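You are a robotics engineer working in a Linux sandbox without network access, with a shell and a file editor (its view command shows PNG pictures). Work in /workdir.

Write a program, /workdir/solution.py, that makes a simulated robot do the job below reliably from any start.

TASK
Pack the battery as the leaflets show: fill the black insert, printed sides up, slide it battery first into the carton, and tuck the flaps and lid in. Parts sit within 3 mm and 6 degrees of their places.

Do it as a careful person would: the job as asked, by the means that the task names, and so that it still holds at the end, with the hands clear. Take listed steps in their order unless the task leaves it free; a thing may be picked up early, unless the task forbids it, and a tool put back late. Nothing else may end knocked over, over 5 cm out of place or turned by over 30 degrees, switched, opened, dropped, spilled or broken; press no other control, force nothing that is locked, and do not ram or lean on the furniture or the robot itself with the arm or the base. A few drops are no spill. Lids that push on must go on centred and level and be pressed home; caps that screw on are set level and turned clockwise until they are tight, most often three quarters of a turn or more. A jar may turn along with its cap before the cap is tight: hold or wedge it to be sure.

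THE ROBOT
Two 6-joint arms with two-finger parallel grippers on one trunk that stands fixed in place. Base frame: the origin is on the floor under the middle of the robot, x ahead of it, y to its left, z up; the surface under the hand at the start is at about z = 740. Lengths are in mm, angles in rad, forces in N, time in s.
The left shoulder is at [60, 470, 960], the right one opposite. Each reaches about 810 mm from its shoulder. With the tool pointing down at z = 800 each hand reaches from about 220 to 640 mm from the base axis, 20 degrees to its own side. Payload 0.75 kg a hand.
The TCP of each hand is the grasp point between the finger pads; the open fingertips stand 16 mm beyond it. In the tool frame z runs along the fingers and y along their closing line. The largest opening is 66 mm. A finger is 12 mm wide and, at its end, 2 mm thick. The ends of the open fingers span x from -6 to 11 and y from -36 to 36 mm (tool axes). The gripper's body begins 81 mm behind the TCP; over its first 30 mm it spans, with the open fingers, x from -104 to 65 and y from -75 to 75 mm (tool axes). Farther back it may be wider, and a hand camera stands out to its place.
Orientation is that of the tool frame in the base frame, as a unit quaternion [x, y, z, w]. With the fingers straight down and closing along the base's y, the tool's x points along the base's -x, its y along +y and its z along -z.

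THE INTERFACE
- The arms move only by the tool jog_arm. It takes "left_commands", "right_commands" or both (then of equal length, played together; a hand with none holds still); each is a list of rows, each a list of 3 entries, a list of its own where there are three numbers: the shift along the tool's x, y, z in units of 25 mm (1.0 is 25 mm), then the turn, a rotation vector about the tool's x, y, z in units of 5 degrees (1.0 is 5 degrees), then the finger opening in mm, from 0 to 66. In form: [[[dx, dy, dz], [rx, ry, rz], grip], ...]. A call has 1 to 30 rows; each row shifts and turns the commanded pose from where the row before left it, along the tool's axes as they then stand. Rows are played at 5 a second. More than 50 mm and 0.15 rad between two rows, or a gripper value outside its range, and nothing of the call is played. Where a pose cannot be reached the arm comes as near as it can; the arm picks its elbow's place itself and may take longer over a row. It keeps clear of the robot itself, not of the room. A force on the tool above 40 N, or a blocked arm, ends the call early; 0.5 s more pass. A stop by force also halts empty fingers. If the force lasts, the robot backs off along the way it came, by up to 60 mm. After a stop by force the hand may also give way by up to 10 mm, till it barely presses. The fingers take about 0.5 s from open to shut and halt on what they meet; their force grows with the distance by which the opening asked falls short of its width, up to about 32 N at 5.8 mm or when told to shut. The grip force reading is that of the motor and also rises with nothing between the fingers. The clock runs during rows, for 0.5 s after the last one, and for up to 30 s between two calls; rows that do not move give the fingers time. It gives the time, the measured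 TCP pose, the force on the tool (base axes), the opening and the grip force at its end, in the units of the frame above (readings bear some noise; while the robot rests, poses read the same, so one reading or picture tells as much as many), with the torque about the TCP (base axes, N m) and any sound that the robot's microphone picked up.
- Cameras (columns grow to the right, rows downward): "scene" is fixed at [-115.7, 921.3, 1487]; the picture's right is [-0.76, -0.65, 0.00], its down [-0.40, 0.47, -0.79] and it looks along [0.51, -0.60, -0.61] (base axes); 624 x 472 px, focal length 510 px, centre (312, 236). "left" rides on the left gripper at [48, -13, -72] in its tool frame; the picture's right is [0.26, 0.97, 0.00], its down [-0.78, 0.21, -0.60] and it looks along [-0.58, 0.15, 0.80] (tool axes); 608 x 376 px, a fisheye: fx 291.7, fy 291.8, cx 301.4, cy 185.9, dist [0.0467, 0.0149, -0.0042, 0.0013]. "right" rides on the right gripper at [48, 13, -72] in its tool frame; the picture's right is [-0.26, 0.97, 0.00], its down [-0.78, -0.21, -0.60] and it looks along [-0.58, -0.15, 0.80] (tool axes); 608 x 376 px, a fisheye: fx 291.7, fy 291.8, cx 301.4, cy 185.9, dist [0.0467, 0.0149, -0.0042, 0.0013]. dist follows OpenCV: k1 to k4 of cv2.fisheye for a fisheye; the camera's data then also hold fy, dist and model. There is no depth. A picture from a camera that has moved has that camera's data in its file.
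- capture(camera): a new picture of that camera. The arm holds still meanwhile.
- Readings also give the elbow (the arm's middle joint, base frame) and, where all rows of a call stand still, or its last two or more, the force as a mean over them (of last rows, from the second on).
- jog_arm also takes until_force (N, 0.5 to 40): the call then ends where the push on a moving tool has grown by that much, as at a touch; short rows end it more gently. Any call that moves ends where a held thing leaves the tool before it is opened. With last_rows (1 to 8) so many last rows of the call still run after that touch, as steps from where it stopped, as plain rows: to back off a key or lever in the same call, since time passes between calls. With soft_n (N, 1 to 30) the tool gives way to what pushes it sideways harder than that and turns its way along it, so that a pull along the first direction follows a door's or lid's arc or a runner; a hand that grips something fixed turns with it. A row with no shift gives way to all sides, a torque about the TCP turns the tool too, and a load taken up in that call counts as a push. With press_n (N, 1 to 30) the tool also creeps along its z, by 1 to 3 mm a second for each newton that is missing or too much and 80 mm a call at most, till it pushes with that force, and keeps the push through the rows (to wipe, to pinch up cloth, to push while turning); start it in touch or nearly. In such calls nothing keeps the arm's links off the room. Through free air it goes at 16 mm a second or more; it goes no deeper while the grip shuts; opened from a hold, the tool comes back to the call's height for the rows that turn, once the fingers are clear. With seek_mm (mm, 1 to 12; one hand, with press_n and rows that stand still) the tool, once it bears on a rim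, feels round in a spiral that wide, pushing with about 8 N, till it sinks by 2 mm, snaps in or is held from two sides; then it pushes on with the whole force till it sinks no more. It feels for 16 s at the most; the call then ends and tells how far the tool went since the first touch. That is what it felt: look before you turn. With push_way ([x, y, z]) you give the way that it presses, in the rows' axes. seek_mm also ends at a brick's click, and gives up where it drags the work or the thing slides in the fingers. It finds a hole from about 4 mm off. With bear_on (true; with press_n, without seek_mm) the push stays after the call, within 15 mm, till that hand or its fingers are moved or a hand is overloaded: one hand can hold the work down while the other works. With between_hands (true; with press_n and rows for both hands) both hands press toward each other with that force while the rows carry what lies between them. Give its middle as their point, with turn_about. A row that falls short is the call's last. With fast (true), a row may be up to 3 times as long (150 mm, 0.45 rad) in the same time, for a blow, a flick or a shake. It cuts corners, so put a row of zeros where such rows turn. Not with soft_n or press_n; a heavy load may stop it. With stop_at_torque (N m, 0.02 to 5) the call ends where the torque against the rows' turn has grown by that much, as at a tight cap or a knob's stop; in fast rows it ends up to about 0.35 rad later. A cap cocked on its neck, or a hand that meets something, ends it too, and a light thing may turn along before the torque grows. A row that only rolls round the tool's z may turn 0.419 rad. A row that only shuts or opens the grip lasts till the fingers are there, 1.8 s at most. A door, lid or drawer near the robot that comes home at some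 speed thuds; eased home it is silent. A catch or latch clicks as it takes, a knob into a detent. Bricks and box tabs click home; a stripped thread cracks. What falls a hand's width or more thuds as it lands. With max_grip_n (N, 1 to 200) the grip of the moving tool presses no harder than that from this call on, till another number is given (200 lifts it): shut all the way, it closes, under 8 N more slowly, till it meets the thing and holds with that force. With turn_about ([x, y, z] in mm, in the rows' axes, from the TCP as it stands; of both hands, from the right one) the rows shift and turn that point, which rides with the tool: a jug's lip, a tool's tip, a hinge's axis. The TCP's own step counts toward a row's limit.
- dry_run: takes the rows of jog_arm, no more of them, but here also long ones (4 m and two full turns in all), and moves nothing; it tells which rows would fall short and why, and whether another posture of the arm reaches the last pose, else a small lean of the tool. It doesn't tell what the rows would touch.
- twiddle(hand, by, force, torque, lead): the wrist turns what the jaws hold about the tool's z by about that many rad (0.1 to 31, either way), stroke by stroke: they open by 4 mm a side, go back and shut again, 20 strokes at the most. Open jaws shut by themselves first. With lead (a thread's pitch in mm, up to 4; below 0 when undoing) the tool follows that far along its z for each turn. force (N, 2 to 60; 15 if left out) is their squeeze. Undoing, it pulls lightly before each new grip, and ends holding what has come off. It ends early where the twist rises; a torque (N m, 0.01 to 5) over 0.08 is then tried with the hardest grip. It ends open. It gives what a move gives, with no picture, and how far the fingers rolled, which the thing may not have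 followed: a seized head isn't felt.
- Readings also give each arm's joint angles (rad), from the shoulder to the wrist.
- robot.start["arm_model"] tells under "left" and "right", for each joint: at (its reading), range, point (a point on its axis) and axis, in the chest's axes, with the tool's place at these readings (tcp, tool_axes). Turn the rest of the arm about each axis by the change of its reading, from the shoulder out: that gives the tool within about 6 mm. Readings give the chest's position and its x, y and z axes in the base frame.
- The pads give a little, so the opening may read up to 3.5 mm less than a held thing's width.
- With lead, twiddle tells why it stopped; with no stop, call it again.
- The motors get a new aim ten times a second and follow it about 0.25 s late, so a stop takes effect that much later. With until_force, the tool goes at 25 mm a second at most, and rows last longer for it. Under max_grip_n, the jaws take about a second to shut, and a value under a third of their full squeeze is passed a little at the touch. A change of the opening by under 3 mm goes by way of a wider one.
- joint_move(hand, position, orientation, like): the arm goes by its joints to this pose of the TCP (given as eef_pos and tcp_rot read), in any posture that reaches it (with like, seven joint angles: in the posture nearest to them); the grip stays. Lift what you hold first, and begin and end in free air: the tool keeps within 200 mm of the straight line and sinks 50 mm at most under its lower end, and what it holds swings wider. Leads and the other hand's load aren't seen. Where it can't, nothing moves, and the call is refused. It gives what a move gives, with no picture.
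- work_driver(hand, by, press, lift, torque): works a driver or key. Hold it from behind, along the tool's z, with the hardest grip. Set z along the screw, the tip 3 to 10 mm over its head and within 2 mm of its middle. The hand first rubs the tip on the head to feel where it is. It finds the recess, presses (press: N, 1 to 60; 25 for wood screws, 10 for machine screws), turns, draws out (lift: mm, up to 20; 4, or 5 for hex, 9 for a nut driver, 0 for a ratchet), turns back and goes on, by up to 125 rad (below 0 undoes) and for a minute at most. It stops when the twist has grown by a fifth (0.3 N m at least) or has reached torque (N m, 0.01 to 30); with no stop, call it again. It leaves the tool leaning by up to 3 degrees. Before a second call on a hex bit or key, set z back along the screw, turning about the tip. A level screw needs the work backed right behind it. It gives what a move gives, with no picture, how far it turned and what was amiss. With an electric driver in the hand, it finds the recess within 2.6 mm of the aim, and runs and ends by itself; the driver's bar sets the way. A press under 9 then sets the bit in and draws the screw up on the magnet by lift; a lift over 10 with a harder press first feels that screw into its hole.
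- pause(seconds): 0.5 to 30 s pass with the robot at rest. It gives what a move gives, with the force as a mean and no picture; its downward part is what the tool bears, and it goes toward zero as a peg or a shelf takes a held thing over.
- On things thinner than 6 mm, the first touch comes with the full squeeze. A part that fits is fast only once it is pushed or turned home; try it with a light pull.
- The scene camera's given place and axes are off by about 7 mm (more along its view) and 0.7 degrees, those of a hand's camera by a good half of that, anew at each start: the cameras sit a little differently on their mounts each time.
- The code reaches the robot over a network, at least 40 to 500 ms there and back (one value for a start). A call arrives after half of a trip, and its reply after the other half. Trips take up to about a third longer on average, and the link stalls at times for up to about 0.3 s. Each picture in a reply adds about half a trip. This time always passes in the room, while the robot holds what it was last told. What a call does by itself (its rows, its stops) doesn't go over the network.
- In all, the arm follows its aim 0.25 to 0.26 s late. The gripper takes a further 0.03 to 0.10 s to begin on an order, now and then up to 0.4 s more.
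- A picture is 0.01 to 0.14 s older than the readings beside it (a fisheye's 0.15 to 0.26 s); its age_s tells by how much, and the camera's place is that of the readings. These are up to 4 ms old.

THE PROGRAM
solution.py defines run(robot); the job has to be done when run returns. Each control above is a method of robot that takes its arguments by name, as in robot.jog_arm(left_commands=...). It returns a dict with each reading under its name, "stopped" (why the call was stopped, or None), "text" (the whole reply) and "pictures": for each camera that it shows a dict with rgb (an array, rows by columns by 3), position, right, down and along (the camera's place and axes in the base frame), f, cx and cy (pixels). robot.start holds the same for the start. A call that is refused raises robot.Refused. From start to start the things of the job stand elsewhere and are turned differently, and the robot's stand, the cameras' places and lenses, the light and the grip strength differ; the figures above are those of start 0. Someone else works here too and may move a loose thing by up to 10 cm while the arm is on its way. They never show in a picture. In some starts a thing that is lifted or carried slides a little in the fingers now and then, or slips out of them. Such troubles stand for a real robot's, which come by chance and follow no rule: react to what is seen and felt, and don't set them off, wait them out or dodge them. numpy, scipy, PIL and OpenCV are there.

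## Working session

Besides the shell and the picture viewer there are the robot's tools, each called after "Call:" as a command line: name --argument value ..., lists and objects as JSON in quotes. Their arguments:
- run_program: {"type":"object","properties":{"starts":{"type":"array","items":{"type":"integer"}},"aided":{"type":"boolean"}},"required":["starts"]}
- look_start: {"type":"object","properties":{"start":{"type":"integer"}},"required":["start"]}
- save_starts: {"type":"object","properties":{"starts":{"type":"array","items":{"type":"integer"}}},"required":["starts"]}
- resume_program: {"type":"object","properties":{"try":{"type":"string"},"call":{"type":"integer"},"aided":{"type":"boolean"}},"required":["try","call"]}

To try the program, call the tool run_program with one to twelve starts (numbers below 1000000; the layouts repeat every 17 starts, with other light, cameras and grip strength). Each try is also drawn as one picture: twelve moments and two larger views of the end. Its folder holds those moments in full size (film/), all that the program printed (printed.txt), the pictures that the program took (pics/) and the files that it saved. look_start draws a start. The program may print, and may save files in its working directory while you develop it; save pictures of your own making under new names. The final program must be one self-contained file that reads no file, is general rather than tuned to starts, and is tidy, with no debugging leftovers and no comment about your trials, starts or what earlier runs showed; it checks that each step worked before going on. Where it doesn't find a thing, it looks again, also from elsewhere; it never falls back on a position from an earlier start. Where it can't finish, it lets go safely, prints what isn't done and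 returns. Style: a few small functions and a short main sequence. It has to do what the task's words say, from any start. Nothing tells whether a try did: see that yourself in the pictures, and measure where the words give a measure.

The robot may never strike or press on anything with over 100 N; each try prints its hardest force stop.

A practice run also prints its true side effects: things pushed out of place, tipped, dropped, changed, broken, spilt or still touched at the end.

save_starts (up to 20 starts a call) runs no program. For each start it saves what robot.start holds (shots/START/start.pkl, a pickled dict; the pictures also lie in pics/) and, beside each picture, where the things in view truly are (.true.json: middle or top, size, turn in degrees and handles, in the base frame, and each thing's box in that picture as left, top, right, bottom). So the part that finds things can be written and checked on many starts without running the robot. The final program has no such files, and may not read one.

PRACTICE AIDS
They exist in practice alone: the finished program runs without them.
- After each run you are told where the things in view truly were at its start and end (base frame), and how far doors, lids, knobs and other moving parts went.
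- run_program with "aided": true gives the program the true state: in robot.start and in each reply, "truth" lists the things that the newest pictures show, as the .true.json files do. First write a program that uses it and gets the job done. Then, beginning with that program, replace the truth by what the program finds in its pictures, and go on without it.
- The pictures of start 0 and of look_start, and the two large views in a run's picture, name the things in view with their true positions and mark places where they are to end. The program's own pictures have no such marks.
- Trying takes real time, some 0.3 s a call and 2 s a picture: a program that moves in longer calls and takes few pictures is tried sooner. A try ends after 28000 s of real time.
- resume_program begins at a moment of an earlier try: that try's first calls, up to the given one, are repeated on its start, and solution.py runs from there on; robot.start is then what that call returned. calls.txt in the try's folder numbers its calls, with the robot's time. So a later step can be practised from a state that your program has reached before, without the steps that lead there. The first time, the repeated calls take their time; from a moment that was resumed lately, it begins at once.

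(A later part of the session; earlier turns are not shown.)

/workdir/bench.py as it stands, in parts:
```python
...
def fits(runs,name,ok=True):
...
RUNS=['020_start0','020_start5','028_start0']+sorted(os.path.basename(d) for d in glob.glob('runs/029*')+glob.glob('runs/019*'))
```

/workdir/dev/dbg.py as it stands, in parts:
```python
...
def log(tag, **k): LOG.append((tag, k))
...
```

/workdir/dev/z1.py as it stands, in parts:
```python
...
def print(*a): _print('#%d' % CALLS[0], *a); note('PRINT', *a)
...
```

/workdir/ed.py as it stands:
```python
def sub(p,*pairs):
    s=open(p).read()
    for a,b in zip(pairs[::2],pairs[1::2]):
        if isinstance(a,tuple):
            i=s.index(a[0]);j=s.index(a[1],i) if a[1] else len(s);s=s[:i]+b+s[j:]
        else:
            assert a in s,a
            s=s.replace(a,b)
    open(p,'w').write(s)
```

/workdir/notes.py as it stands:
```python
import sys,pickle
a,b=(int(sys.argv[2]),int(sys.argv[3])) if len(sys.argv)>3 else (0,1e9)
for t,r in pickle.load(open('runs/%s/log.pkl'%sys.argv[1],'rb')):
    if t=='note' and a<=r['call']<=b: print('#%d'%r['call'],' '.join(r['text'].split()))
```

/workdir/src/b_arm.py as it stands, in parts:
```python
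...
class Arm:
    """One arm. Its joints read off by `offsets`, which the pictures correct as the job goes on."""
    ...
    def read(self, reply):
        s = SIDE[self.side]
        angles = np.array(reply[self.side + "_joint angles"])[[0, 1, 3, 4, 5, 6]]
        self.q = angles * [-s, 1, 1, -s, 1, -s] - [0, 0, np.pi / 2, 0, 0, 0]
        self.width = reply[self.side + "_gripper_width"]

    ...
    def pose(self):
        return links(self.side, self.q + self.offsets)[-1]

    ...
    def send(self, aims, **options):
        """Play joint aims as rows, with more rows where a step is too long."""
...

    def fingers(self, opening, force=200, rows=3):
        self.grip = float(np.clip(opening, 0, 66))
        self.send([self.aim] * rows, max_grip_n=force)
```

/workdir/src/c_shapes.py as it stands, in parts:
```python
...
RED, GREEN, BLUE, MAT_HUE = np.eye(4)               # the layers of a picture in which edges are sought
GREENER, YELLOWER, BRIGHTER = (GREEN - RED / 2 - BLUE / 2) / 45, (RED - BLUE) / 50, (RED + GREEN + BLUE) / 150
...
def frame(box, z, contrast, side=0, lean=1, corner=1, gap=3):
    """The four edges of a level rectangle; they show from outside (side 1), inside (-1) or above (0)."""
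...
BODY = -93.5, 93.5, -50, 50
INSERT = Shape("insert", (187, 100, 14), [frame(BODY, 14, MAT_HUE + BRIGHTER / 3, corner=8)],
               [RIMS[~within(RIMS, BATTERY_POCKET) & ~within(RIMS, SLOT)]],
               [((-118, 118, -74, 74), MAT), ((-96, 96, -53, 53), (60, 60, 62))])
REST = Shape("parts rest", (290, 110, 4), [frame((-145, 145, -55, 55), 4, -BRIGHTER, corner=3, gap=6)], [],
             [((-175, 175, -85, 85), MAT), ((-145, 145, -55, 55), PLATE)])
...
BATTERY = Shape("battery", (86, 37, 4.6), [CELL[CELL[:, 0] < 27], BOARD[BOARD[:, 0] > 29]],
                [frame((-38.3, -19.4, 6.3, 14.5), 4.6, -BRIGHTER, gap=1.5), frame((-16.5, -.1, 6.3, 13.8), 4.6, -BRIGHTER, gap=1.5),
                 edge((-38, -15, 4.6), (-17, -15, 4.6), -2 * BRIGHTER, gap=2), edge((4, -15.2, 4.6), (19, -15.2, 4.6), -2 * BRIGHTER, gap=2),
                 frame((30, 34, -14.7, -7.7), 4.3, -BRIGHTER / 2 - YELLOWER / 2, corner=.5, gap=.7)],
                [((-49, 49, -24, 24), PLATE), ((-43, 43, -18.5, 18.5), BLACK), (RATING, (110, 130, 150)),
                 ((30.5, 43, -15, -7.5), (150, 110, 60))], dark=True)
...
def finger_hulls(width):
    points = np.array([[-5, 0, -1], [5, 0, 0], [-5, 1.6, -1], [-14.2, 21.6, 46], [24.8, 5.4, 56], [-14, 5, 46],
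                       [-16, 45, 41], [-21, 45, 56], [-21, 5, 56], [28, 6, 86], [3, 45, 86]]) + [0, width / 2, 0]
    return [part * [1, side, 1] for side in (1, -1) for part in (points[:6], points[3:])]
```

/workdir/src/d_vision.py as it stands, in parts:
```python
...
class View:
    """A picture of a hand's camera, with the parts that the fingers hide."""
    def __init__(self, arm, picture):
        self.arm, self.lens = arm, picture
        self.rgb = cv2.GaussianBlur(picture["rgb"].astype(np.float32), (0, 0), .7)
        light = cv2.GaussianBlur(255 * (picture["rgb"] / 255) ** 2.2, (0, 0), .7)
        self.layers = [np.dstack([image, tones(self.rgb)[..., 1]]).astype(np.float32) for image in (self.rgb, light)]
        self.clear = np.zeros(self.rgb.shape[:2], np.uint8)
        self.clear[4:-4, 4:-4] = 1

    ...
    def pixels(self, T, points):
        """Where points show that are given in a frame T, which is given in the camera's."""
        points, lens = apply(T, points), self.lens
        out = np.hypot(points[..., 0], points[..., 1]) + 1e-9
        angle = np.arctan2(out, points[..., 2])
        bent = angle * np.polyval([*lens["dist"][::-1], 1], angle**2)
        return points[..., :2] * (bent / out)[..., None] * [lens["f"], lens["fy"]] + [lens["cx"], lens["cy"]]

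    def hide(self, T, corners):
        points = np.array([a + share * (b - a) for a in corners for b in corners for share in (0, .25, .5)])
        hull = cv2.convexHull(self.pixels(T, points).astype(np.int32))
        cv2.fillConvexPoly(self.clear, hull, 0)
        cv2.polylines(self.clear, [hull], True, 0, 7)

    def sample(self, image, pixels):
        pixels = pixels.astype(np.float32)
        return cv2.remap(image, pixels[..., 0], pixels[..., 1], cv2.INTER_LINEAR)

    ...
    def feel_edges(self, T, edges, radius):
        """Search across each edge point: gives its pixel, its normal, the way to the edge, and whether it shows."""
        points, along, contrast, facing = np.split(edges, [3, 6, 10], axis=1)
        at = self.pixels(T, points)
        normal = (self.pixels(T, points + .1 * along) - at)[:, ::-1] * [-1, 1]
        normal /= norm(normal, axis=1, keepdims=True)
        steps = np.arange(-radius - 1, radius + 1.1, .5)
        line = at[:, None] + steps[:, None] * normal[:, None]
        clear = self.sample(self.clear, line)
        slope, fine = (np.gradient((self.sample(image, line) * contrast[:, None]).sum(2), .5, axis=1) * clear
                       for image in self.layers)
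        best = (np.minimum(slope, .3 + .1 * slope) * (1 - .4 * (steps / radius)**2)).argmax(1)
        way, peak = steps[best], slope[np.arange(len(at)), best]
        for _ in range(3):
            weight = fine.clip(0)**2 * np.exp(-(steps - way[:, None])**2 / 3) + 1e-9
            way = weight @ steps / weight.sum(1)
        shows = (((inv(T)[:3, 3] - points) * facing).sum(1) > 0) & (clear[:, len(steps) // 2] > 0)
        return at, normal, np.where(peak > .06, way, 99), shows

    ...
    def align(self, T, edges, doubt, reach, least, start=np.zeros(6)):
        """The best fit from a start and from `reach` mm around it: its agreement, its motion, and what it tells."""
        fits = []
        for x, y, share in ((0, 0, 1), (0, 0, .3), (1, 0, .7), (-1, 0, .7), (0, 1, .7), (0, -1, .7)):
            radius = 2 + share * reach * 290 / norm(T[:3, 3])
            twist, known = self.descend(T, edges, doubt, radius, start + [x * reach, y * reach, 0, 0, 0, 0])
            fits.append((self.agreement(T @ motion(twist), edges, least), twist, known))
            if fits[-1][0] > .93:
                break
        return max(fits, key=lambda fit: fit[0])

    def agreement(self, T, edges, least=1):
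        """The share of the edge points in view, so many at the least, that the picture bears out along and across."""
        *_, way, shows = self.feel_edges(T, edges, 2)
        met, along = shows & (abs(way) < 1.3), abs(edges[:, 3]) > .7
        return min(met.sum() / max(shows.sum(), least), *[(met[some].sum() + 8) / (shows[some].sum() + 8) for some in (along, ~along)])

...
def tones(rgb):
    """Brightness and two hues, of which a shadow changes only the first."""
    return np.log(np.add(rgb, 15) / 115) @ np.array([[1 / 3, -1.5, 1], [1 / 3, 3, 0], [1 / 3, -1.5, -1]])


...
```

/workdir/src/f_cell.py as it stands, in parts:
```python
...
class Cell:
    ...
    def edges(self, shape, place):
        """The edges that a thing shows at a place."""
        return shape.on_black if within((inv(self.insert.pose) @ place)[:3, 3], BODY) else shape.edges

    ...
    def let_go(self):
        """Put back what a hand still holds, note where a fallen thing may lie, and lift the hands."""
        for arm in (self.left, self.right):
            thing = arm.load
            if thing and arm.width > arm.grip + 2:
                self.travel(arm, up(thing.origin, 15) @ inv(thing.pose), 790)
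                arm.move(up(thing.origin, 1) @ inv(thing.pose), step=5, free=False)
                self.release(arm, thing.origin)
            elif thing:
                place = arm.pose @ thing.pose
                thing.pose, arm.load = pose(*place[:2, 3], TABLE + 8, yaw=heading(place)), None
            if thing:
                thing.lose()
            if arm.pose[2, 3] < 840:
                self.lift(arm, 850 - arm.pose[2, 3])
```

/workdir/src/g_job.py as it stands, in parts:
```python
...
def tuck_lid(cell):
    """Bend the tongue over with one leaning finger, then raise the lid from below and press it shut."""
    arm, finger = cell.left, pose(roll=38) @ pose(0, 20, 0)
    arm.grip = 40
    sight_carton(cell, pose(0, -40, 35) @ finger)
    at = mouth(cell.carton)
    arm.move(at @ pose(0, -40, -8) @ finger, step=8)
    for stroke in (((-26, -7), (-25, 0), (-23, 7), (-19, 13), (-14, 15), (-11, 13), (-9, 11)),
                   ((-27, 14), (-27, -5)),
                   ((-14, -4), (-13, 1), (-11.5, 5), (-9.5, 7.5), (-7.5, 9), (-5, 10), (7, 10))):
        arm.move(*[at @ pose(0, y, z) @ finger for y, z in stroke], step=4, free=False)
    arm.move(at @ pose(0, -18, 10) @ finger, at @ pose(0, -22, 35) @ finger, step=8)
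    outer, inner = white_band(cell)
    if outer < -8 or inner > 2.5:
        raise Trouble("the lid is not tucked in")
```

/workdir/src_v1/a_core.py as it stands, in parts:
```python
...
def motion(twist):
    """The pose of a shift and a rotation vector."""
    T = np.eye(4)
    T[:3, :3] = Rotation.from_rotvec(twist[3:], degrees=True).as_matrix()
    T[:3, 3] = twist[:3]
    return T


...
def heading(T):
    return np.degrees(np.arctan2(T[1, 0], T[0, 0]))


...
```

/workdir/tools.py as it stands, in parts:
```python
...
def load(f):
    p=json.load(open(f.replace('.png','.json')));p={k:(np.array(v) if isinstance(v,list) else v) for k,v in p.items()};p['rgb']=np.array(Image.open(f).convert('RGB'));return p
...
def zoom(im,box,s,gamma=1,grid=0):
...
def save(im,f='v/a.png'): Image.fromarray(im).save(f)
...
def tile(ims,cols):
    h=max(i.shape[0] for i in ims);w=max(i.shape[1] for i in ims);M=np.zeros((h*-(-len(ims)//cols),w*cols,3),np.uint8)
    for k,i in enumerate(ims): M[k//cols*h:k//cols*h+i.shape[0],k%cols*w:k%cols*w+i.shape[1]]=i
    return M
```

View /workdir/v/a.png

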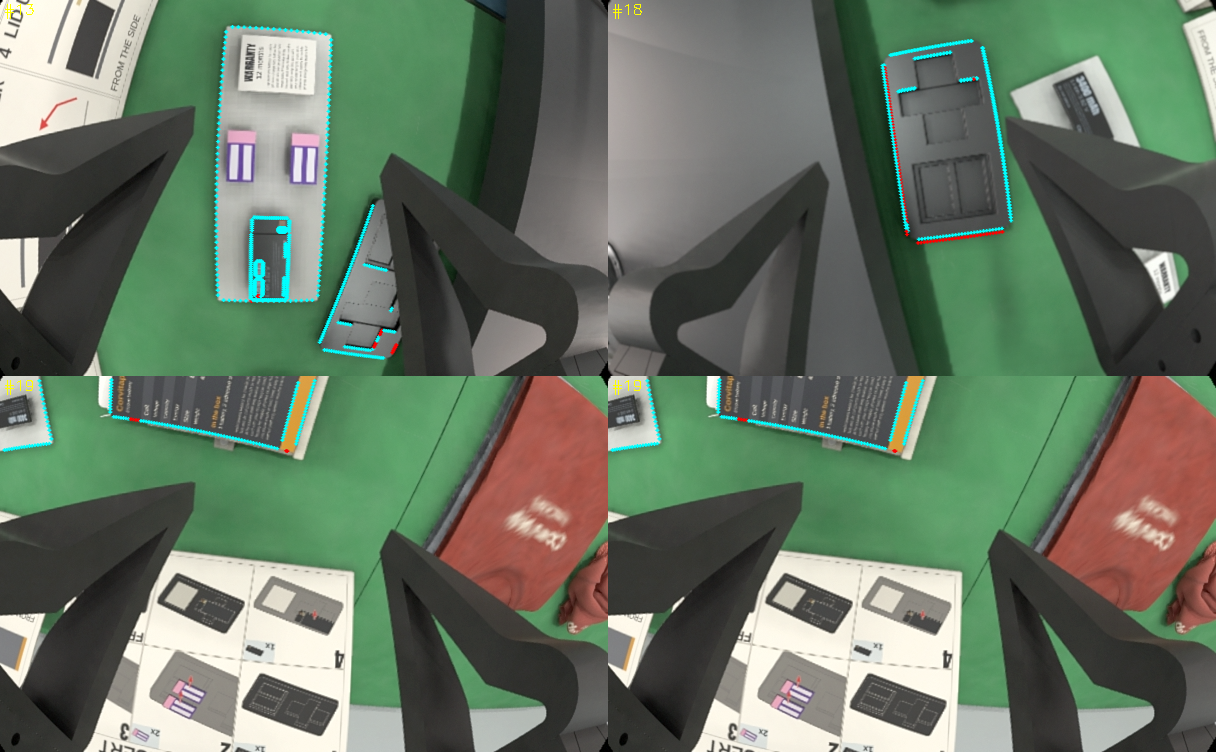

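```bash
cd /workdir; cat > t20.py <<'EOF'
from off import *
import sys
run=sys.argv[1]
L=pickle.load(open('runs/%s/log.pkl'%run,'rb'));ims=[]
for n in [int(v) for v in sys.argv[2].split(',')]:
    r=[r for t,r in L if t=='pic' and r['call']<=n][-1];n=r['call']
    arm=Arm(Rb,r['side']);arm.camera=r['camera'];v=View(arm,r['picture'])
    for h in finger_hulls(r['width']): v.hide(inv(arm.camera),h)
    f=[f for t,f in L if t=='fit' and f['call']==n and f['shape']=='insert'][-1]
    print(n,[ (t['centre'],t['yaw']) for t in r['truth'] if t['name']=='pocket insert'], (r['hand']@r['camera']@f['T'])[:3,3])
    c=v.pixels(f['T'],[0,0,0]).astype(int);h=130;x0,y0=np.clip(c-h,0,[608-2*h,376-2*h]);S=2.4
    im=zoom(r['picture']['rgb'],(x0,y0,x0+2*h,y0+2*h),S,.6)
    at,nn,way,shows=v.feel_edges(f['T'],INSERT.edges,2)
    for q,w in zip((at[shows]-[x0,y0]+.5)*S,way[shows]): cv2.circle(im,tuple(q.astype(int)),1,(0,255,255) if abs(w)<1.3 else (255,0,0))
    ims.append(im)
save(tile(ims,2))
EOF
python3 t20.py 030_start3 7,18,26,28
```

```text
7 [([255.0, 60.0, 747.0], -95.0)] [241.65  56.07 740.72]
18 [([255.0, 60.0, 747.0], -95.0)] [257.58  42.48 733.98]
26 [([255.0, 60.0, 747.0], -95.0)] [242.1   54.6  740.42]
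28 [([255.0, 60.0, 747.0], -95.0)] [242.57  55.62 740.87]
```

View /workdir/v/a.png

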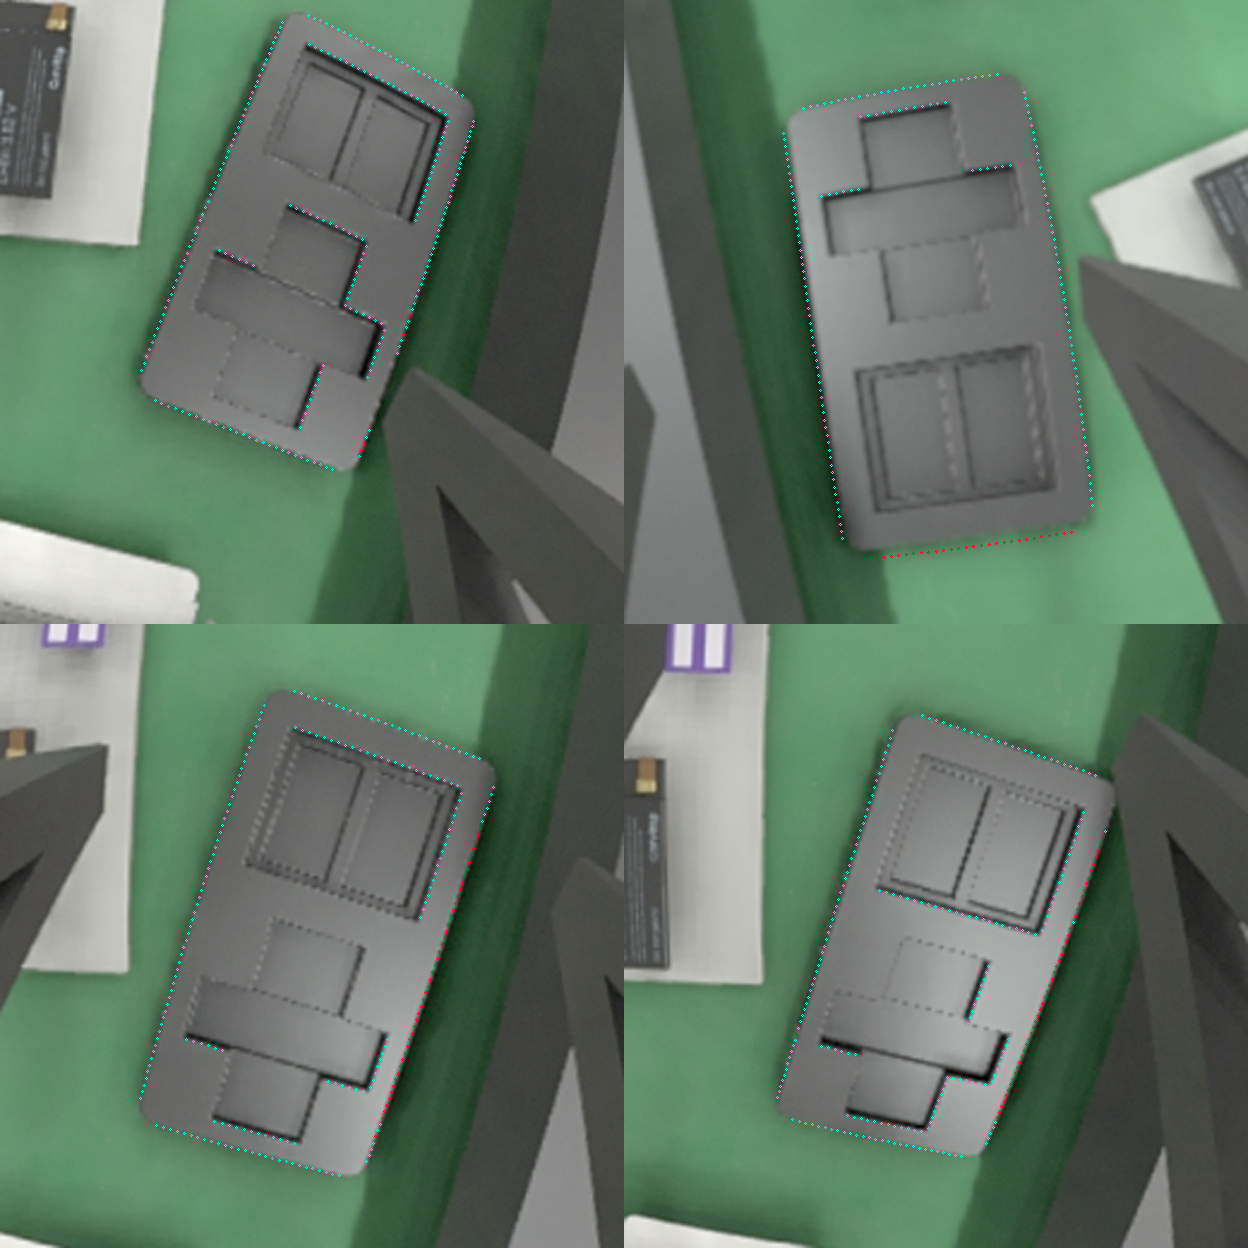

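```bash
cd /workdir; cat t18.py bench.py tools.py
```

```text
# robustness of the insert fit to a wrong prior
from bench import *
import time,sys
D=np.diag([15,15,3,1.5,1.5,8])**2;E=INSERT.edges;rng=np.random.default_rng(0);G=[];bad=[]
for run,call,v,T,p in fits(RUNS,'insert'):
    if run=='029_start2' and call in(48,): continue
    f0,tw,kn=v.align(T,E,D/4,12,65);T=T@motion(tw);*_,shows=v.feel_edges(T,E,2)
    if shows.sum()<65: continue
    res=[]
    for k in range(3):
        P=T@motion(rng.normal(size=6)*[7,7,2,.7,.7,1.5]);f,tw,kn=v.align(P,E,D,8,65);e=between(T,P@motion(tw));res.append((f,norm(e[:2]),np.sqrt(np.diag(inv(kn+inv(D)))[:2]).max()))
    G.append((f0,*np.array(res).T.ravel()))
    if f0<.85 or any(f>.75 and e>2 for f,e,s in res): print(run,call,'%.2f'%f0,shows.sum(),np.array(res).ravel())
G=np.array(G);print(len(G),np.percentile(G[:,0],[1,5,20,50]),'accept',(G[:,1:4]>.75).mean(),'false',((G[:,1:4]>.75)&(G[:,4:7]>2)).mean())
# collects logged fits: FITS = (run, call, view, shape, T, ok, pic)
from off import *
import os
SH={s.name:s for s in (INSERT,REST,STRIP,BOOKLET,BATTERY,CARTON)}
def fits(runs,name,ok=True):
    for run in runs:
        L=pickle.load(open('runs/%s/log.pkl'%run,'rb'));p=None;F={}
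        for t,r in L:
            if t=='pic' and 'camera' in r: p=r
            if t=='fit' and p and r['call']==p['call']: F.setdefault(p['call'],(p,{}))[1][r['shape']]=r
        for call,(p,f) in F.items():
            if name in f and (f[name]['ok'] or not ok):
                arm=Arm(Rb,p['side']);arm.camera=p['camera'];arm.q=p['q'];arm.offsets=p['offsets'];v=View(arm,p['picture'])
                for h in finger_hulls(p['width']): v.hide(inv(arm.camera),h)
                if p['width']<60:
                    for n in ('strip pack','booklet','battery'):
                        if n in f and n!=name: v.hide(f[n]['T'],SH[n].corners)
                yield run,call,v,f[name]['T'],p
RUNS=['020_start0','020_start5','028_start0']+sorted(os.path.basename(d) for d in glob.glob('runs/029*')+glob.glob('runs/019*'))
import numpy as np, cv2, pickle, json
from PIL import Image
from scipy.spatial.transform import Rotation as Rot
np.set_printoptions(precision=2,suppress=True,linewidth=200)
def rz(d): return Rot.from_euler('z',d,degrees=True).as_matrix()
def rx(d): return Rot.from_euler('x',d,degrees=True).as_matrix()
def ry(d): return Rot.from_euler('y',d,degrees=True).as_matrix()
def load(f):
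    p=json.load(open(f.replace('.png','.json')));p={k:(np.array(v) if isinstance(v,list) else v) for k,v in p.items()};p['rgb']=np.array(Image.open(f).convert('RGB'));return p
def camR(p): 
    u,_,vt=np.linalg.svd(np.array([p['right'],p['down'],p['along']]).T);return u@vt
def projc(p,X):
    X=np.asarray(X,float)
    if 'dist' not in p: return np.stack([p['cx']+p['f']*X[...,0]/X[...,2],p['cy']+p['f']*X[...,1]/X[...,2]],-1)
    r=np.hypot(X[...,0],X[...,1])+1e-9;t=np.arctan2(r,X[...,2]);k=p['dist'];td=t*(1+k[0]*t**2+k[1]*t**4+k[2]*t**6+k[3]*t**8)
    return np.stack([p['cx']+p['f']*td*X[...,0]/r,p['cy']+p['fy']*td*X[...,1]/r],-1)
def proj(p,X): return projc(p,(np.asarray(X,float)-p['position'])@camR(p))
def rayc(p,uv):
    uv=np.asarray(uv,float);x=(uv[...,0]-p['cx'])/p['f'];y=(uv[...,1]-p['cy'])/p.get('fy',p['f'])
    if 'dist' not in p:
        d=np.stack([x,y,np.ones_like(x)],-1);return d/np.linalg.norm(d,axis=-1,keepdims=True)
    td=np.hypot(x,y)+1e-12;t=td.copy();k=p['dist']
    for _ in range(12): t=td/(1+k[0]*t**2+k[1]*t**4+k[2]*t**6+k[3]*t**8)
    return np.stack([np.sin(t)*x/td,np.sin(t)*y/td,np.cos(t)],-1)
def onplane(p,uv,z):
    d=rayc(p,uv)@camR(p).T;return p['position']+d*((z-p['position'][2])/d[...,2])[...,None]
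def zoom(im,box,s,gamma=1,grid=0):
    x0,y0,x1,y1=box;c=im[y0:y1,x0:x1]
    c=(255*(c/255.)**gamma).astype(np.uint8)
    c=cv2.resize(c,None,fx=s,fy=s,interpolation=cv2.INTER_CUBIC)
    if grid:
        for x in range(-(-x0//grid)*grid,x1,grid):
            X=int((x-x0+.5)*s);cv2.line(c,(X,0),(X,8),(255,255,0));cv2.putText(c,str(x),(X+2,18),0,.4,(255,255,0))
        for y in range(-(-y0//grid)*grid,y1,grid):
            Y=int((y-y0+.5)*s);cv2.line(c,(0,Y),(8,Y),(255,255,0));cv2.putText(c,str(y),(10,Y+4),0,.4,(255,255,0))
    return c
def save(im,f='v/a.png'): Image.fromarray(im).save(f)
def plot(series,w=300,h=240,title=''):
    im=np.full((h,w,3),255,np.uint8);al=np.vstack([np.c_[x,y] for x,y in series]);lo=al.min(0);hi=al.max(0);sp=np.maximum(hi-lo,1e-9)
    cols=[(220,0,0),(0,150,0),(0,0,220),(200,120,0),(150,0,150),(0,150,150)]
    f=lambda P:np.c_[25+(P[:,0]-lo[0])/sp[0]*(w-35),h-18-(P[:,1]-lo[1])/sp[1]*(h-36)].astype(np.int32)
    o=f(np.zeros((1,2)))[0];cv2.line(im,(0,int(o[1])),(w,int(o[1])),(200,200,200));cv2.line(im,(int(o[0]),0),(int(o[0]),h),(200,200,200))
    for k,(x,y) in enumerate(series):
        cv2.polylines(im,[f(np.c_[x,y])],False,cols[k%6],1,cv2.LINE_AA)
    cv2.putText(im,'%s x %.0f..%.0f y %.1f..%.1f'%(title,lo[0],hi[0],lo[1],hi[1]),(2,12),0,.42,(0,0,0))
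    return im
def tile(ims,cols):
    h=max(i.shape[0] for i in ims);w=max(i.shape[1] for i in ims);M=np.zeros((h*-(-len(ims)//cols),w*cols,3),np.uint8)
    for k,i in enumerate(ims): M[k//cols*h:k//cols*h+i.shape[0],k%cols*w:k%cols*w+i.shape[1]]=i
    return M
```

```bash
cd /workdir; cat > t21.py <<'EOF'
from bench import *
import time,sys
D=np.diag([15,15,3,1.5,1.5,8])**2
runs=RUNS+['030_start%d'%k for k in (2,3,4,5)]
data=[(run,call,v,T) for run,call,v,T,p in fits(runs,'insert') if not(run=='029_start2' and call==48)]+[(run,call,v,T) for run,call,v,T,p in fits(['030_start3'],'insert',False) if call in (18,26,28,30,32,41,47,49,51,53)]
data=[d for k,d in enumerate(data) if k%2==0 or d[0]=='030_start3']
print(len(data))
def feel(self,T,edges,radius):
    points, along, contrast, facing = np.split(edges, [3, 6, 10], axis=1)
    at = self.pixels(T, points)
    normal = (self.pixels(T, points + .1 * along) - at)[:, ::-1] * [-1, 1]
    normal /= norm(normal, axis=1, keepdims=True)
    steps = np.arange(-radius - 1, radius + 1.1, .5)
    line = at[:, None] + steps[:, None] * normal[:, None]
    clear = self.sample(self.clear, line)
    g=[np.gradient(self.sample(image,line),.5,axis=1)*clear[...,None] for image in self.layers]
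    slope,fine=[(x*contrast[:,None]).sum(2) for x in g]
    hue=contrast[:,3:]>0
    if MODE=='norm': fine=np.where(hue,norm(g[1][...,:3],axis=2),fine)
    if MODE=='green': fine=np.where(hue,g[1]@GREENER,fine)
    if MODE=='ggreen': fine=np.where(hue,g[0]@GREENER,fine)
    if MODE=='gnorm': fine=np.where(hue,norm(g[0][...,:3],axis=2),fine)
    if MODE=='abs':
        slope=np.where(hue,g[0][...,3]*(1+abs(g[0]@BRIGHTER)*5),slope);fine=np.where(hue,norm(g[1][...,:3],axis=2),fine)
    best = (np.minimum(slope, .3 + .1 * slope) * (1 - .4 * (steps / radius)**2)).argmax(1)
    way, peak = steps[best], slope[np.arange(len(at)), best]
    for _ in range(3):
        weight = fine.clip(0)**2 * np.exp(-(steps - way[:, None])**2 / 3) + 1e-9
        way = weight @ steps / weight.sum(1)
    shows = (((inv(T)[:3, 3] - points) * facing).sum(1) > 0) & (clear[:, len(steps) // 2] > 0)
    return at, normal, np.where(peak > .06, way, 99), shows
View.feel_edges=feel
for MODE,c in (('cur',MAT_HUE+BRIGHTER/3),('cur',MAT_HUE),('green',MAT_HUE),('ggreen',MAT_HUE),('norm',MAT_HUE),('gnorm',MAT_HUE),('abs',MAT_HUE)):
    B=frame(BODY,14,c,corner=8);E=np.vstack([B,INSERT.marks]);G=[]
    for run,call,v,T in data:
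        f0,tw,kn=v.align(T,E,D/4,8,65);T=T@motion(tw);*_,way,shows=v.feel_edges(T,E,2)
        if shows.sum()<65: continue
        b=np.arange(len(E))<len(B);w=np.minimum(abs(way),2)
        G.append((f0,np.sqrt((w[shows&b]**2).mean()),np.sqrt((w[shows&~b]**2).mean()) if (shows&~b).any() else 0,tw[2]))
    G=np.array(G);print(MODE,c.round(3),len(G),np.percentile(G[:,0],[0,1,5,20,50]),'rms',G[:,1].mean().round(3),G[:,2].mean().round(3),'dz',G[:,3].mean().round(2),G[:,3].std().round(2))
EOF
time python3 t21.py
```

```text
bash:  4170 Killed                     python3 t21.py

real	0m44.487s
user	0m5.760s
sys	0m12.314s
```

```bash
cd /workdir; free -g | head -2; python3 - <<'EOF'
s=open('t21.py').read()
i=s.index('data=[(run');j=s.index('def feel')
s=s[:i]+'''def data():
    for k,(run,call,v,T,p) in enumerate(fits(runs,'insert')):
        if not(run=='029_start2' and call==48) and (k%3==0 or run=='030_start3'): yield run,call,v,T
    for run,call,v,T,p in fits(['030_start3'],'insert',False):
        if call in (18,26,28,30,32,41,47,49,51,53): yield run,call,v,T
'''+s[j:]
i=s.index('for MODE,c in')
s=s[:i]+'''V=(('cur',MAT_HUE+BRIGHTER/3),('cur',MAT_HUE),('green',MAT_HUE),('ggreen',MAT_HUE),('norm',MAT_HUE),('gnorm',MAT_HUE),('abs',MAT_HUE));R=[[] for _ in V]
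for run,call,v,T0 in data():
    for (MODE,c),G in zip(V,R):
        B=frame(BODY,14,c,corner=8);E=np.vstack([B,INSERT.marks])
        f0,tw,kn=v.align(T0,E,D/4,8,65);T=T0@motion(tw);*_,way,shows=v.feel_edges(T,E,2)
        if shows.sum()<65: continue
        b=np.arange(len(E))<len(B);w=np.minimum(abs(way),2)
        G.append((f0,np.sqrt((w[shows&b]**2).mean()),np.sqrt((w[shows&~b]**2).mean()) if (shows&~b).any() else 0,tw[2]))
for (MODE,c),G in zip(V,R):
    G=np.array(G);print(MODE,c.round(3),len(G),np.percentile(G[:,0],[0,1,5,20,50]),'rms',G[:,1].mean().round(3),G[:,2].mean().round(3),'dz',G[:,3].mean().round(2),G[:,3].std().round(2))
'''
open('t21.py','w').write(s)
EOF
time python3 t21.py
```

```text
               total        used        free      shared  buff/cache   available
Mem:               3           0           3           0           0           3
cur [0. 0. 0. 1.] 117 [0.54 0.6  0.7  0.94 1.  ] rms 0.352 0.392 dz -0.16 1.14
cur [0. 0. 0. 1.] 117 [0.58 0.61 0.69 0.95 1.  ] rms 0.346 0.402 dz -0.32 1.15
green [0. 0. 0. 1.] 116 [0.46 0.47 0.54 0.63 0.75] rms 0.743 0.609 dz 0.11 1.09
ggreen [0. 0. 0. 1.] 117 [0.57 0.65 0.69 0.82 0.99] rms 0.411 0.418 dz -0.22 1.14
norm [0. 0. 0. 1.] 117 [0.67 0.67 0.79 0.93 1.  ] rms 0.368 0.335 dz -1.19 1.5
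gnorm [0. 0. 0. 1.] 117 [0.66 0.69 0.83 0.98 1.  ] rms 0.3 0.321 dz -1.12 1.38
abs [0. 0. 0. 1.] 117 [0.62 0.71 0.8  0.93 1.  ] rms 0.361 0.342 dz -1.17 1.53
real	0m44.065s
user	0m41.550s
sys	0m0.978s
```

```bash
cd /workdir; python3 - <<'EOF'
s=open('t21.py').read()
i=s.index('V=((')
s=s[:i]+'''
FREE=np.diag([15,15,5,2,2,8])**2
for run in runs:
    R={call:T for _,call,v,T,p in fits([run],'parts rest')};done=0
    for _,call,v,T0,p in fits([run],'insert'):
        if call not in R or p['width']<60 or done>1: continue
        MODE='cur';f,tw,kn=v.align(R[call],REST.edges,FREE,3,65);Tr=R[call]@motion(tw);n=v.feel_edges(Tr,REST.edges,2)[3].sum()
        if n<100: continue
        out=[]
        for MODE,c in (('cur',MAT_HUE+BRIGHTER/3),('gnorm',MAT_HUE),('cur',None)):
            E=np.vstack([frame(BODY,14,c,corner=8),INSERT.marks]) if c is not None else INSERT.marks
            rel=inv(Tr)@T0;T=Tr@pose(*rel[:2,3],0,yaw=heading(rel))
            f0,tw,kn=v.align(T,E,np.diag([5,5,5,.01,.01,3])**2,2,20);out+=[f0,tw[2]]
        m=v.feel_edges(T,INSERT.edges,2)[3].sum();done+=m>150
        if m>150: print(run,call,n,m,np.array(out))
'''
open('t22.py','w').write(s)
EOF
time python3 t22.py; python3 -c "
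import json,glob
for t in json.load(open(glob.glob('shots/0/pics/*scene.true.json')[0])): print(t if isinstance(t,str) else {k:t[k] for k in t if k in('name','size','centre')})"
```

```text
020_start0 9 128 190 [1.   8.05 1.   6.24 1.   3.23]
020_start0 10 128 190 [1.   7.22 1.   5.56 1.   3.38]
019_start0 10 128 197 [0.98 7.5  1.   5.18 1.   3.97]
019_start0 12 128 222 [0.79 7.34 1.   4.53 1.   2.93]
019_start11 23 100 230 [ 1.    3.26  0.97 -0.32  1.    3.35]
019_start2 10 128 188 [ 0.99  1.97  1.   -0.65  1.    0.29]
019_start2 12 128 187 [ 1.    1.87  1.   -0.59  1.    0.39]
029_start2 13 128 176 [1.   2.73 1.   0.59 1.   2.4 ]
029_start2 14 128 177 [1.   2.69 1.   0.53 1.   2.89]
030_start2 13 128 178 [0.95 2.76 1.   0.57 1.   1.73]
030_start2 14 128 178 [0.96 3.01 1.   0.92 1.   1.7 ]
030_start4 88 127 260 [ 0.99  0.88  0.93 -3.82  1.   -2.58]
time_s
things
real	0m14.701s
user	0m13.445s
sys	0m1.066s
```

```bash
cd /workdir; python3 - <<'EOF'
from ed import sub
sub('src/d_vision.py',
('        light = cv2.GaussianBlur','        self.clear = np.zeros'),
'''        self.layers = np.dstack([self.rgb, tones(self.rgb)[..., 1]]).astype(np.float32)
        self.light = cv2.GaussianBlur(255 * (picture["rgb"] / 255) ** 2.2, (0, 0), .7).astype(np.float32)
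''',
('        slope, fine = (np.gradient','        best = '),
'''        layers, light = (np.gradient(self.sample(image, line), .5, axis=1) * clear[..., None] for image in (self.layers, self.light))
        slope = (layers * contrast[:, None]).sum(2)
        fine = np.where(contrast[:, 3:] > 0, norm(layers[..., :3], axis=2), (light * contrast[:, None, :3]).sum(2))
''',
'((0, 0, 1), (0, 0, .3),','((0, 0, .1), (0, 0, 1), (0, 0, .4),')
sub('src/c_shapes.py','MAT_HUE + BRIGHTER / 3','MAT_HUE')
EOF
cat > t23.py <<'EOF'
from bench import *
import sys
ims=[]
for run,call in (('030_start2',None),('030_start5',None),('020_start0',None),('029_start1',None),('029_start6',None),('020_start5',None)):
    L=pickle.load(open('runs/%s/log.pkl'%run,'rb'))
    for k,(t,r) in enumerate(L):
        if t=='note' and r['text'].startswith('misfit battery'):
            p=[q for u,q in L[:k] if u=='pic'][-1];f=L[k+1][1]
            v=View(None,p['picture']);c=v.pixels(f['T'],[0,0,0]).astype(int);h=110;x0,y0=np.clip(c-h,0,[608-2*h,376-2*h]);S=2.8
            im=zoom(p['picture']['rgb'],(x0,y0,x0+2*h,y0+2*h),S,.55)
            at,nn,way,shows=v.feel_edges(f['T'],BATTERY.on_black,2)
            for q,w in zip((at[shows]-[x0,y0]+.5)*S,way[shows]): cv2.circle(im,tuple(q.astype(int)),1,(0,255,255) if abs(w)<1.3 else (255,0,0))
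            ims.append(im);print(run,r['text']);break
save(tile(ims[:4],2))
EOF
python3 t23.py
```

```text
030_start2 misfit battery [-0.48 -1.12  0.   -0.74  0.02 -0.28] 74/95
030_start5 misfit battery [ 0.99  0.97  0.   -1.38 -2.15 -0.26] 76/95
```

View /workdir/v/a.png

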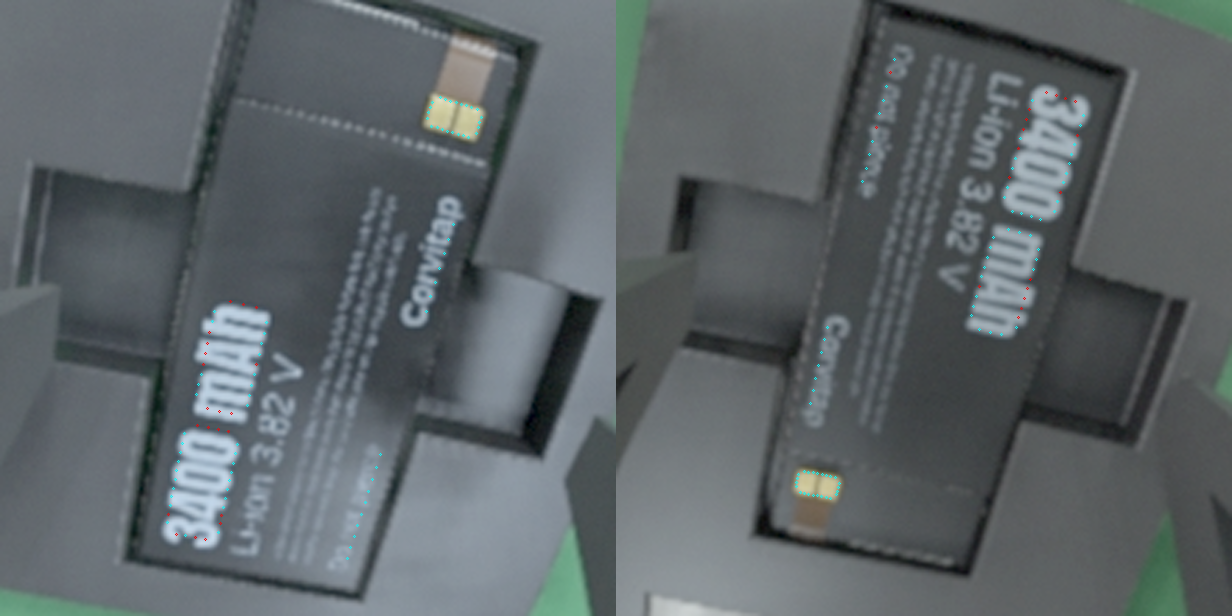

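```bash
cd /workdir; python3 - <<'EOF'
from ed import sub
sub('src/d_vision.py',
'''        *_, way, shows = self.feel_edges(T, edges, 2)
        met, along = shows & (abs(way) < 1.3), abs(edges[:, 3]) > .7
''','''        near = max(1, 160 / norm(T[:3, 3]))
        *_, way, shows = self.feel_edges(T, edges, round(2 * near))
        met, along = shows & (abs(way) < 1.3 * near), abs(edges[:, 3]) > .7
''')
EOF
ls runs/030_start4 runs/030_start4/film | head -40; python3 notes.py 030_start4 55 100 | grep -v 'parts rest\|carton'; python3 - <<'EOF'
import pickle
L=pickle.load(open('/workdir/runs/030_start4/log.pkl','rb'))
for t,r in L:
    if t=='call' and r['call'] in (77,78): print(r['text'])
EOF
sed -n 74,80p runs/030_start4/calls.txt | cut -c1-300
```

```text
runs/030_start4:
calls.txt
film
film.png
log.pkl
pics
printed.txt
solution.py

runs/030_start4/film:
00_0s.png
01_20s.png
02_43s.png
03_63s.png
04_81s.png
05_100s.png
06_131s.png
07_156s.png
08_191s.png
09_226s.png
10_267s.png
11_312s.png
#57 settle 5 [ 0.73 -1.23 -0.24] [-0.06 0.33 0.32]
#58 fingers (30.1,) w 30.5 [ 0.24 -0.43 0.08] F 0.1
#60 fingers (66,) w 65.9 [-0.15 -0.22 0.04] F 0.0
#61 track l insert True 1.00 227/227 [-0.53 5.01 0.06 0.05 -0.03 -0.67]
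#61 misfit strip pack [ 0.09 -0.32 -0. 0.57 0.26 -1.19] 146/146
#64 track l strip pack True 1.00 146/146 [-1.03 2.34 1.39 0.1 -0.11 -0.1 ]
#66 track l strip pack True 1.00 146/146 [ 0.59 0.13 -0.16 -0.03 -0.01 -0.18]
#73 settle 6 [0.09 0.48 0.76] [ 0.21 0.29 -0.29]
#74 fingers (20, 10) w 25.3 [ 0.44 -0.5 0.49] F 9.0
#76 hold strip pack w 25.3 1.00 127/127 [-0.64 -0.06 -0.17 -0.19 -0.53 -0.17] vs grip [-0.63 -0.06 -1.42 -0.42 -0.74 0.16]
#77 PRINT jog_arm stopped in row 11 (left hand): the held thing left the tool; the commanded []
#77 PRINT Trying again: the arm was stopped: stopped in row 11 (left hand): the held thing left the tool; the commanded pose is now the measured one
#80 fingers (24.7,) w 24.5 [ 0.67 -0.83 -0.15] F 0.1
#82 fingers (66,) w 66.1 [-0.68 0.83 0.13] F 0.0
#84 fingers (66,) w 66.1 [0. 0. 0.] F 0.2
#88 track l insert True 0.90 244/260 [ 1.78 -1.26 2.97 -0.15 -0.33 0.57]
#88 track l strip pack True 0.90 133/146 [-0.21 -0.73 -2.32 -1.81 -0.59 0.1 ]
#88 track l strip pack True 0.90 133/146 [-0.11 -0.35 -1.17 -1.6 -0.25 0.08]
#91 track l strip pack True 0.98 145/146 [ 1.39 0.24 2.83 -0.93 -5.99 1.77]
#93 track l strip pack True 0.98 145/146 [ 0.06 -0.43 -0.13 0.24 -2.51 0.07]
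time: 140.7
left_eef_pos: [333.4, 153.5, 798.8]
left_tcp_rot: [0.718, 0.687, 0.079, -0.077]
left_wrist_force: [-6.8, 7.8, 2.0]
left_wrist_torque: [-0.12, -0.01, 0.19]
left_gripper_width: 24.2
left_grasp_force: 0.4
left_joint angles: [0.925, 0.581, 0.0, 1.651, -0.157, 1.087, -0.606]
left_elbow: [190.2, 297.6, 1179.4]
right_eef_pos: [331.2, -430.1, 1001.4]
right_tcp_rot: [-0.002, 1.0, -0.001, -0.01]
right_wrist_force: [0.1, -0.5, -0.4]
right_wrist_torque: [0.04, 0.01, -0.03]
right_gripper_width: 66.1
right_grasp_force: 0.1
right_joint angles: [0.145, -0.246, 0.0, 2.032, 0.002, 1.374, 0.14]
right_elbow: [46.7, -473.4, 1264.8]
left joints allow a turn about the tool's z of: [2.443, -3.665]
chest position: [0.2, -0.1, 960.1]
chest axes: [[1.0, 0.0, 0.0], [0.0, 1.0, 0.0], [0.0, 0.0, 1.0]]
stopped in row 11 (left hand): the held thing left the tool; the commanded pose is now the measured one
time: 144.1
left_eef_pos: [428.9, 96.8, 801.5]
left_tcp_rot: [0.714, 0.692, 0.076, -0.071]
left_wrist_force: [1.5, -2.0, -1.1]
left_wrist_torque: [0.08, 0.06, 0.04]
left_gripper_width: 19.7
left_grasp_force: 0.0
left_joint angles: [0.846, 0.899, 0.0, 1.023, -0.148, 1.372, -0.717]
left_elbow: [238.5, 265.2, 1101.4]
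right_eef_pos: [331.2, -430.1, 1001.4]
right_tcp_rot: [-0.002, 1.0, -0.001, -0.01]
right_wrist_force: [-0.5, -0.1, -0.2]
right_wrist_torque: [0.02, 0.03, -0.03]
right_gripper_width: 66.1
right_grasp_force: 0.1
right_joint angles: [0.145, -0.246, 0.0, 2.032, 0.002, 1.374, 0.14]
right_elbow: [46.7, -473.4, 1264.8]
left joints allow a turn about the tool's z of: [2.269, -3.665]
chest position: [0.2, -0.1, 960.1]
chest axes: [[1.0, 0.0, 0.0], [0.0, 1.0, 0.0], [0.0, 0.0, 1.0]]
74 135.9 s jog_arm
75 137.7 s jog_arm
76 137.9 s capture
77 140.7 s jog_arm
78 144.1 s jog_arm
79 146.8 s jog_arm
80 148.5 s jog_arm
```

```bash
cd /workdir; python3 - <<'EOF'
from ed import sub
sub('src/g_job.py','pose(roll=38) @ pose(0, 20, 0)\n    arm.grip = 40','pose(roll=38) @ pose(0, 29, 0)\n    arm.grip = 58')
sub('src/f_cell.py','if thing and arm.width > arm.grip + 2:','if thing and arm.holds():')
sub('src/b_arm.py','''    def fingers(self''','''    def holds(self):
        """Whether something keeps the fingers from shutting as far as they were told."""
        self.send([self.aim] * 3)
        return self.width > self.grip + 2

    def fingers(self''')
EOF
cat t8.py | head -30; python3 - <<'EOF'
import cv2,numpy as np
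a=cv2.imread('/workdir/runs/030_start5/film/'+sorted(__import__('os').listdir('/workdir/runs/030_start5/film'))[-1]);print(a.shape)
EOF
python3 showfit.py 030_start5 61,95,118,130 2 1
```

```text
from off import *
import json,time
def things(n):
    T=[]
    for f in glob.glob('shots/%d/pics/*.true.json'%n):
        for t in json.load(open(f))['things']:
            if t['centre'] not in [u['centre'] for u in T]: T.append(t)
    return T
LAY={0:((276,124,93),(431,205,-81),(370,490)),1:((335,31,-99),(483,-32,-88),(370,340)),2:((345,-54,83),(485,-13,-93),(370,440)),3:((255,60,-95),(410,-41,-79),(320,340)),4:((242,241,-99),(449,110,-91),(320,490)),5:((331,127,-102),(488,157,-91),(420,440)),6:((270,175,-78),(425,4,-87),(320,390)),7:((237,213,-111),(452,65,-88),(320,490)),8:((302,167,-88),(453,75,-84),(370,490)),9:((248,-57,-103),(426,-10,-95),(320,340)),10:((338,189,-79),(519,184,-105),(420,490)),11:((389,-64,91),(559,94,-96),(470,390)),12:((301,131,-65),(518,141,-92),(370,440)),13:((227,86,-74),(399,40,-99),(320,440)),14:((332,37,90),(463,118,-88),(320,440)),15:((353,66,75),(538,88,-85),(420,490)),16:((281,132,-71),(497,194,-85),(370,540))}
def leafgap(T,hand):
    g=999
    for t in T:
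        if t['name']=='leaflet':
            p=apply(inv(pose(*t['centre'][:2],740,yaw=t['yaw']))@hand,HAND)
            g=min(g,np.maximum((abs(p[:,1])-96.5*(1-p[:,2]/265))*.94,abs(p[:,0])-210).min())
    return g
def desc(o,T=None,at=None):
    e=Rotation.from_matrix(o[2].hand[:3,:3]).as_euler('xyz',degrees=True)
    return '%s y%.0f p%.0f s%.0f m%.0f'%(o[1].side[0],e[2],e[1],norm(o[2].hand[:2,3]),o[0])+(' L%.0f'%leafgap(T,at@o[2].hand) if T else '')
if __name__=='__main__':
  c=Cell(Rb());arms=[c.left,c.right]
  for n,(i,r,k) in LAY.items():
    T=things(n);t0=time.time()
    ins=Thing(INSERT,pose(*i[:2],740,yaw=i[2]));rest=Thing(REST,pose(*r[:2],740,yaw=r[2]));car=Thing(CARTON,pose(*k,770.5,yaw=180))
    parts=[rest.pose@pose(x,y,20.5) for x,y in ((10,30),(10,-30),(100,0),(-90,0))]
    ways=[[(a,g,ease(a,p@g.hand)) for a in arms for g in GRIPS[s] if ease(a,p@g.hand)>0] for p,(s,_,_) in zip(parts,CONTENTS)]
    def merit(P):
        return [max([(min(e,ease(a,P@seat@g.hand))-g.awkwardness-4*(a.side=='right'),a,g) for a,g,e in w],key=lambda o:o[0]) for w,(s,seat,_) in zip(ways,CONTENTS)]+[choose(arms[:1],WALL_GRIPS,P)]
    here=merit(ins.pose)
    cands=[rest.pose@pose(u,-v) for u in range(-150,101,50) for v in (118,145,180,215)]
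(400, 640, 3)
```

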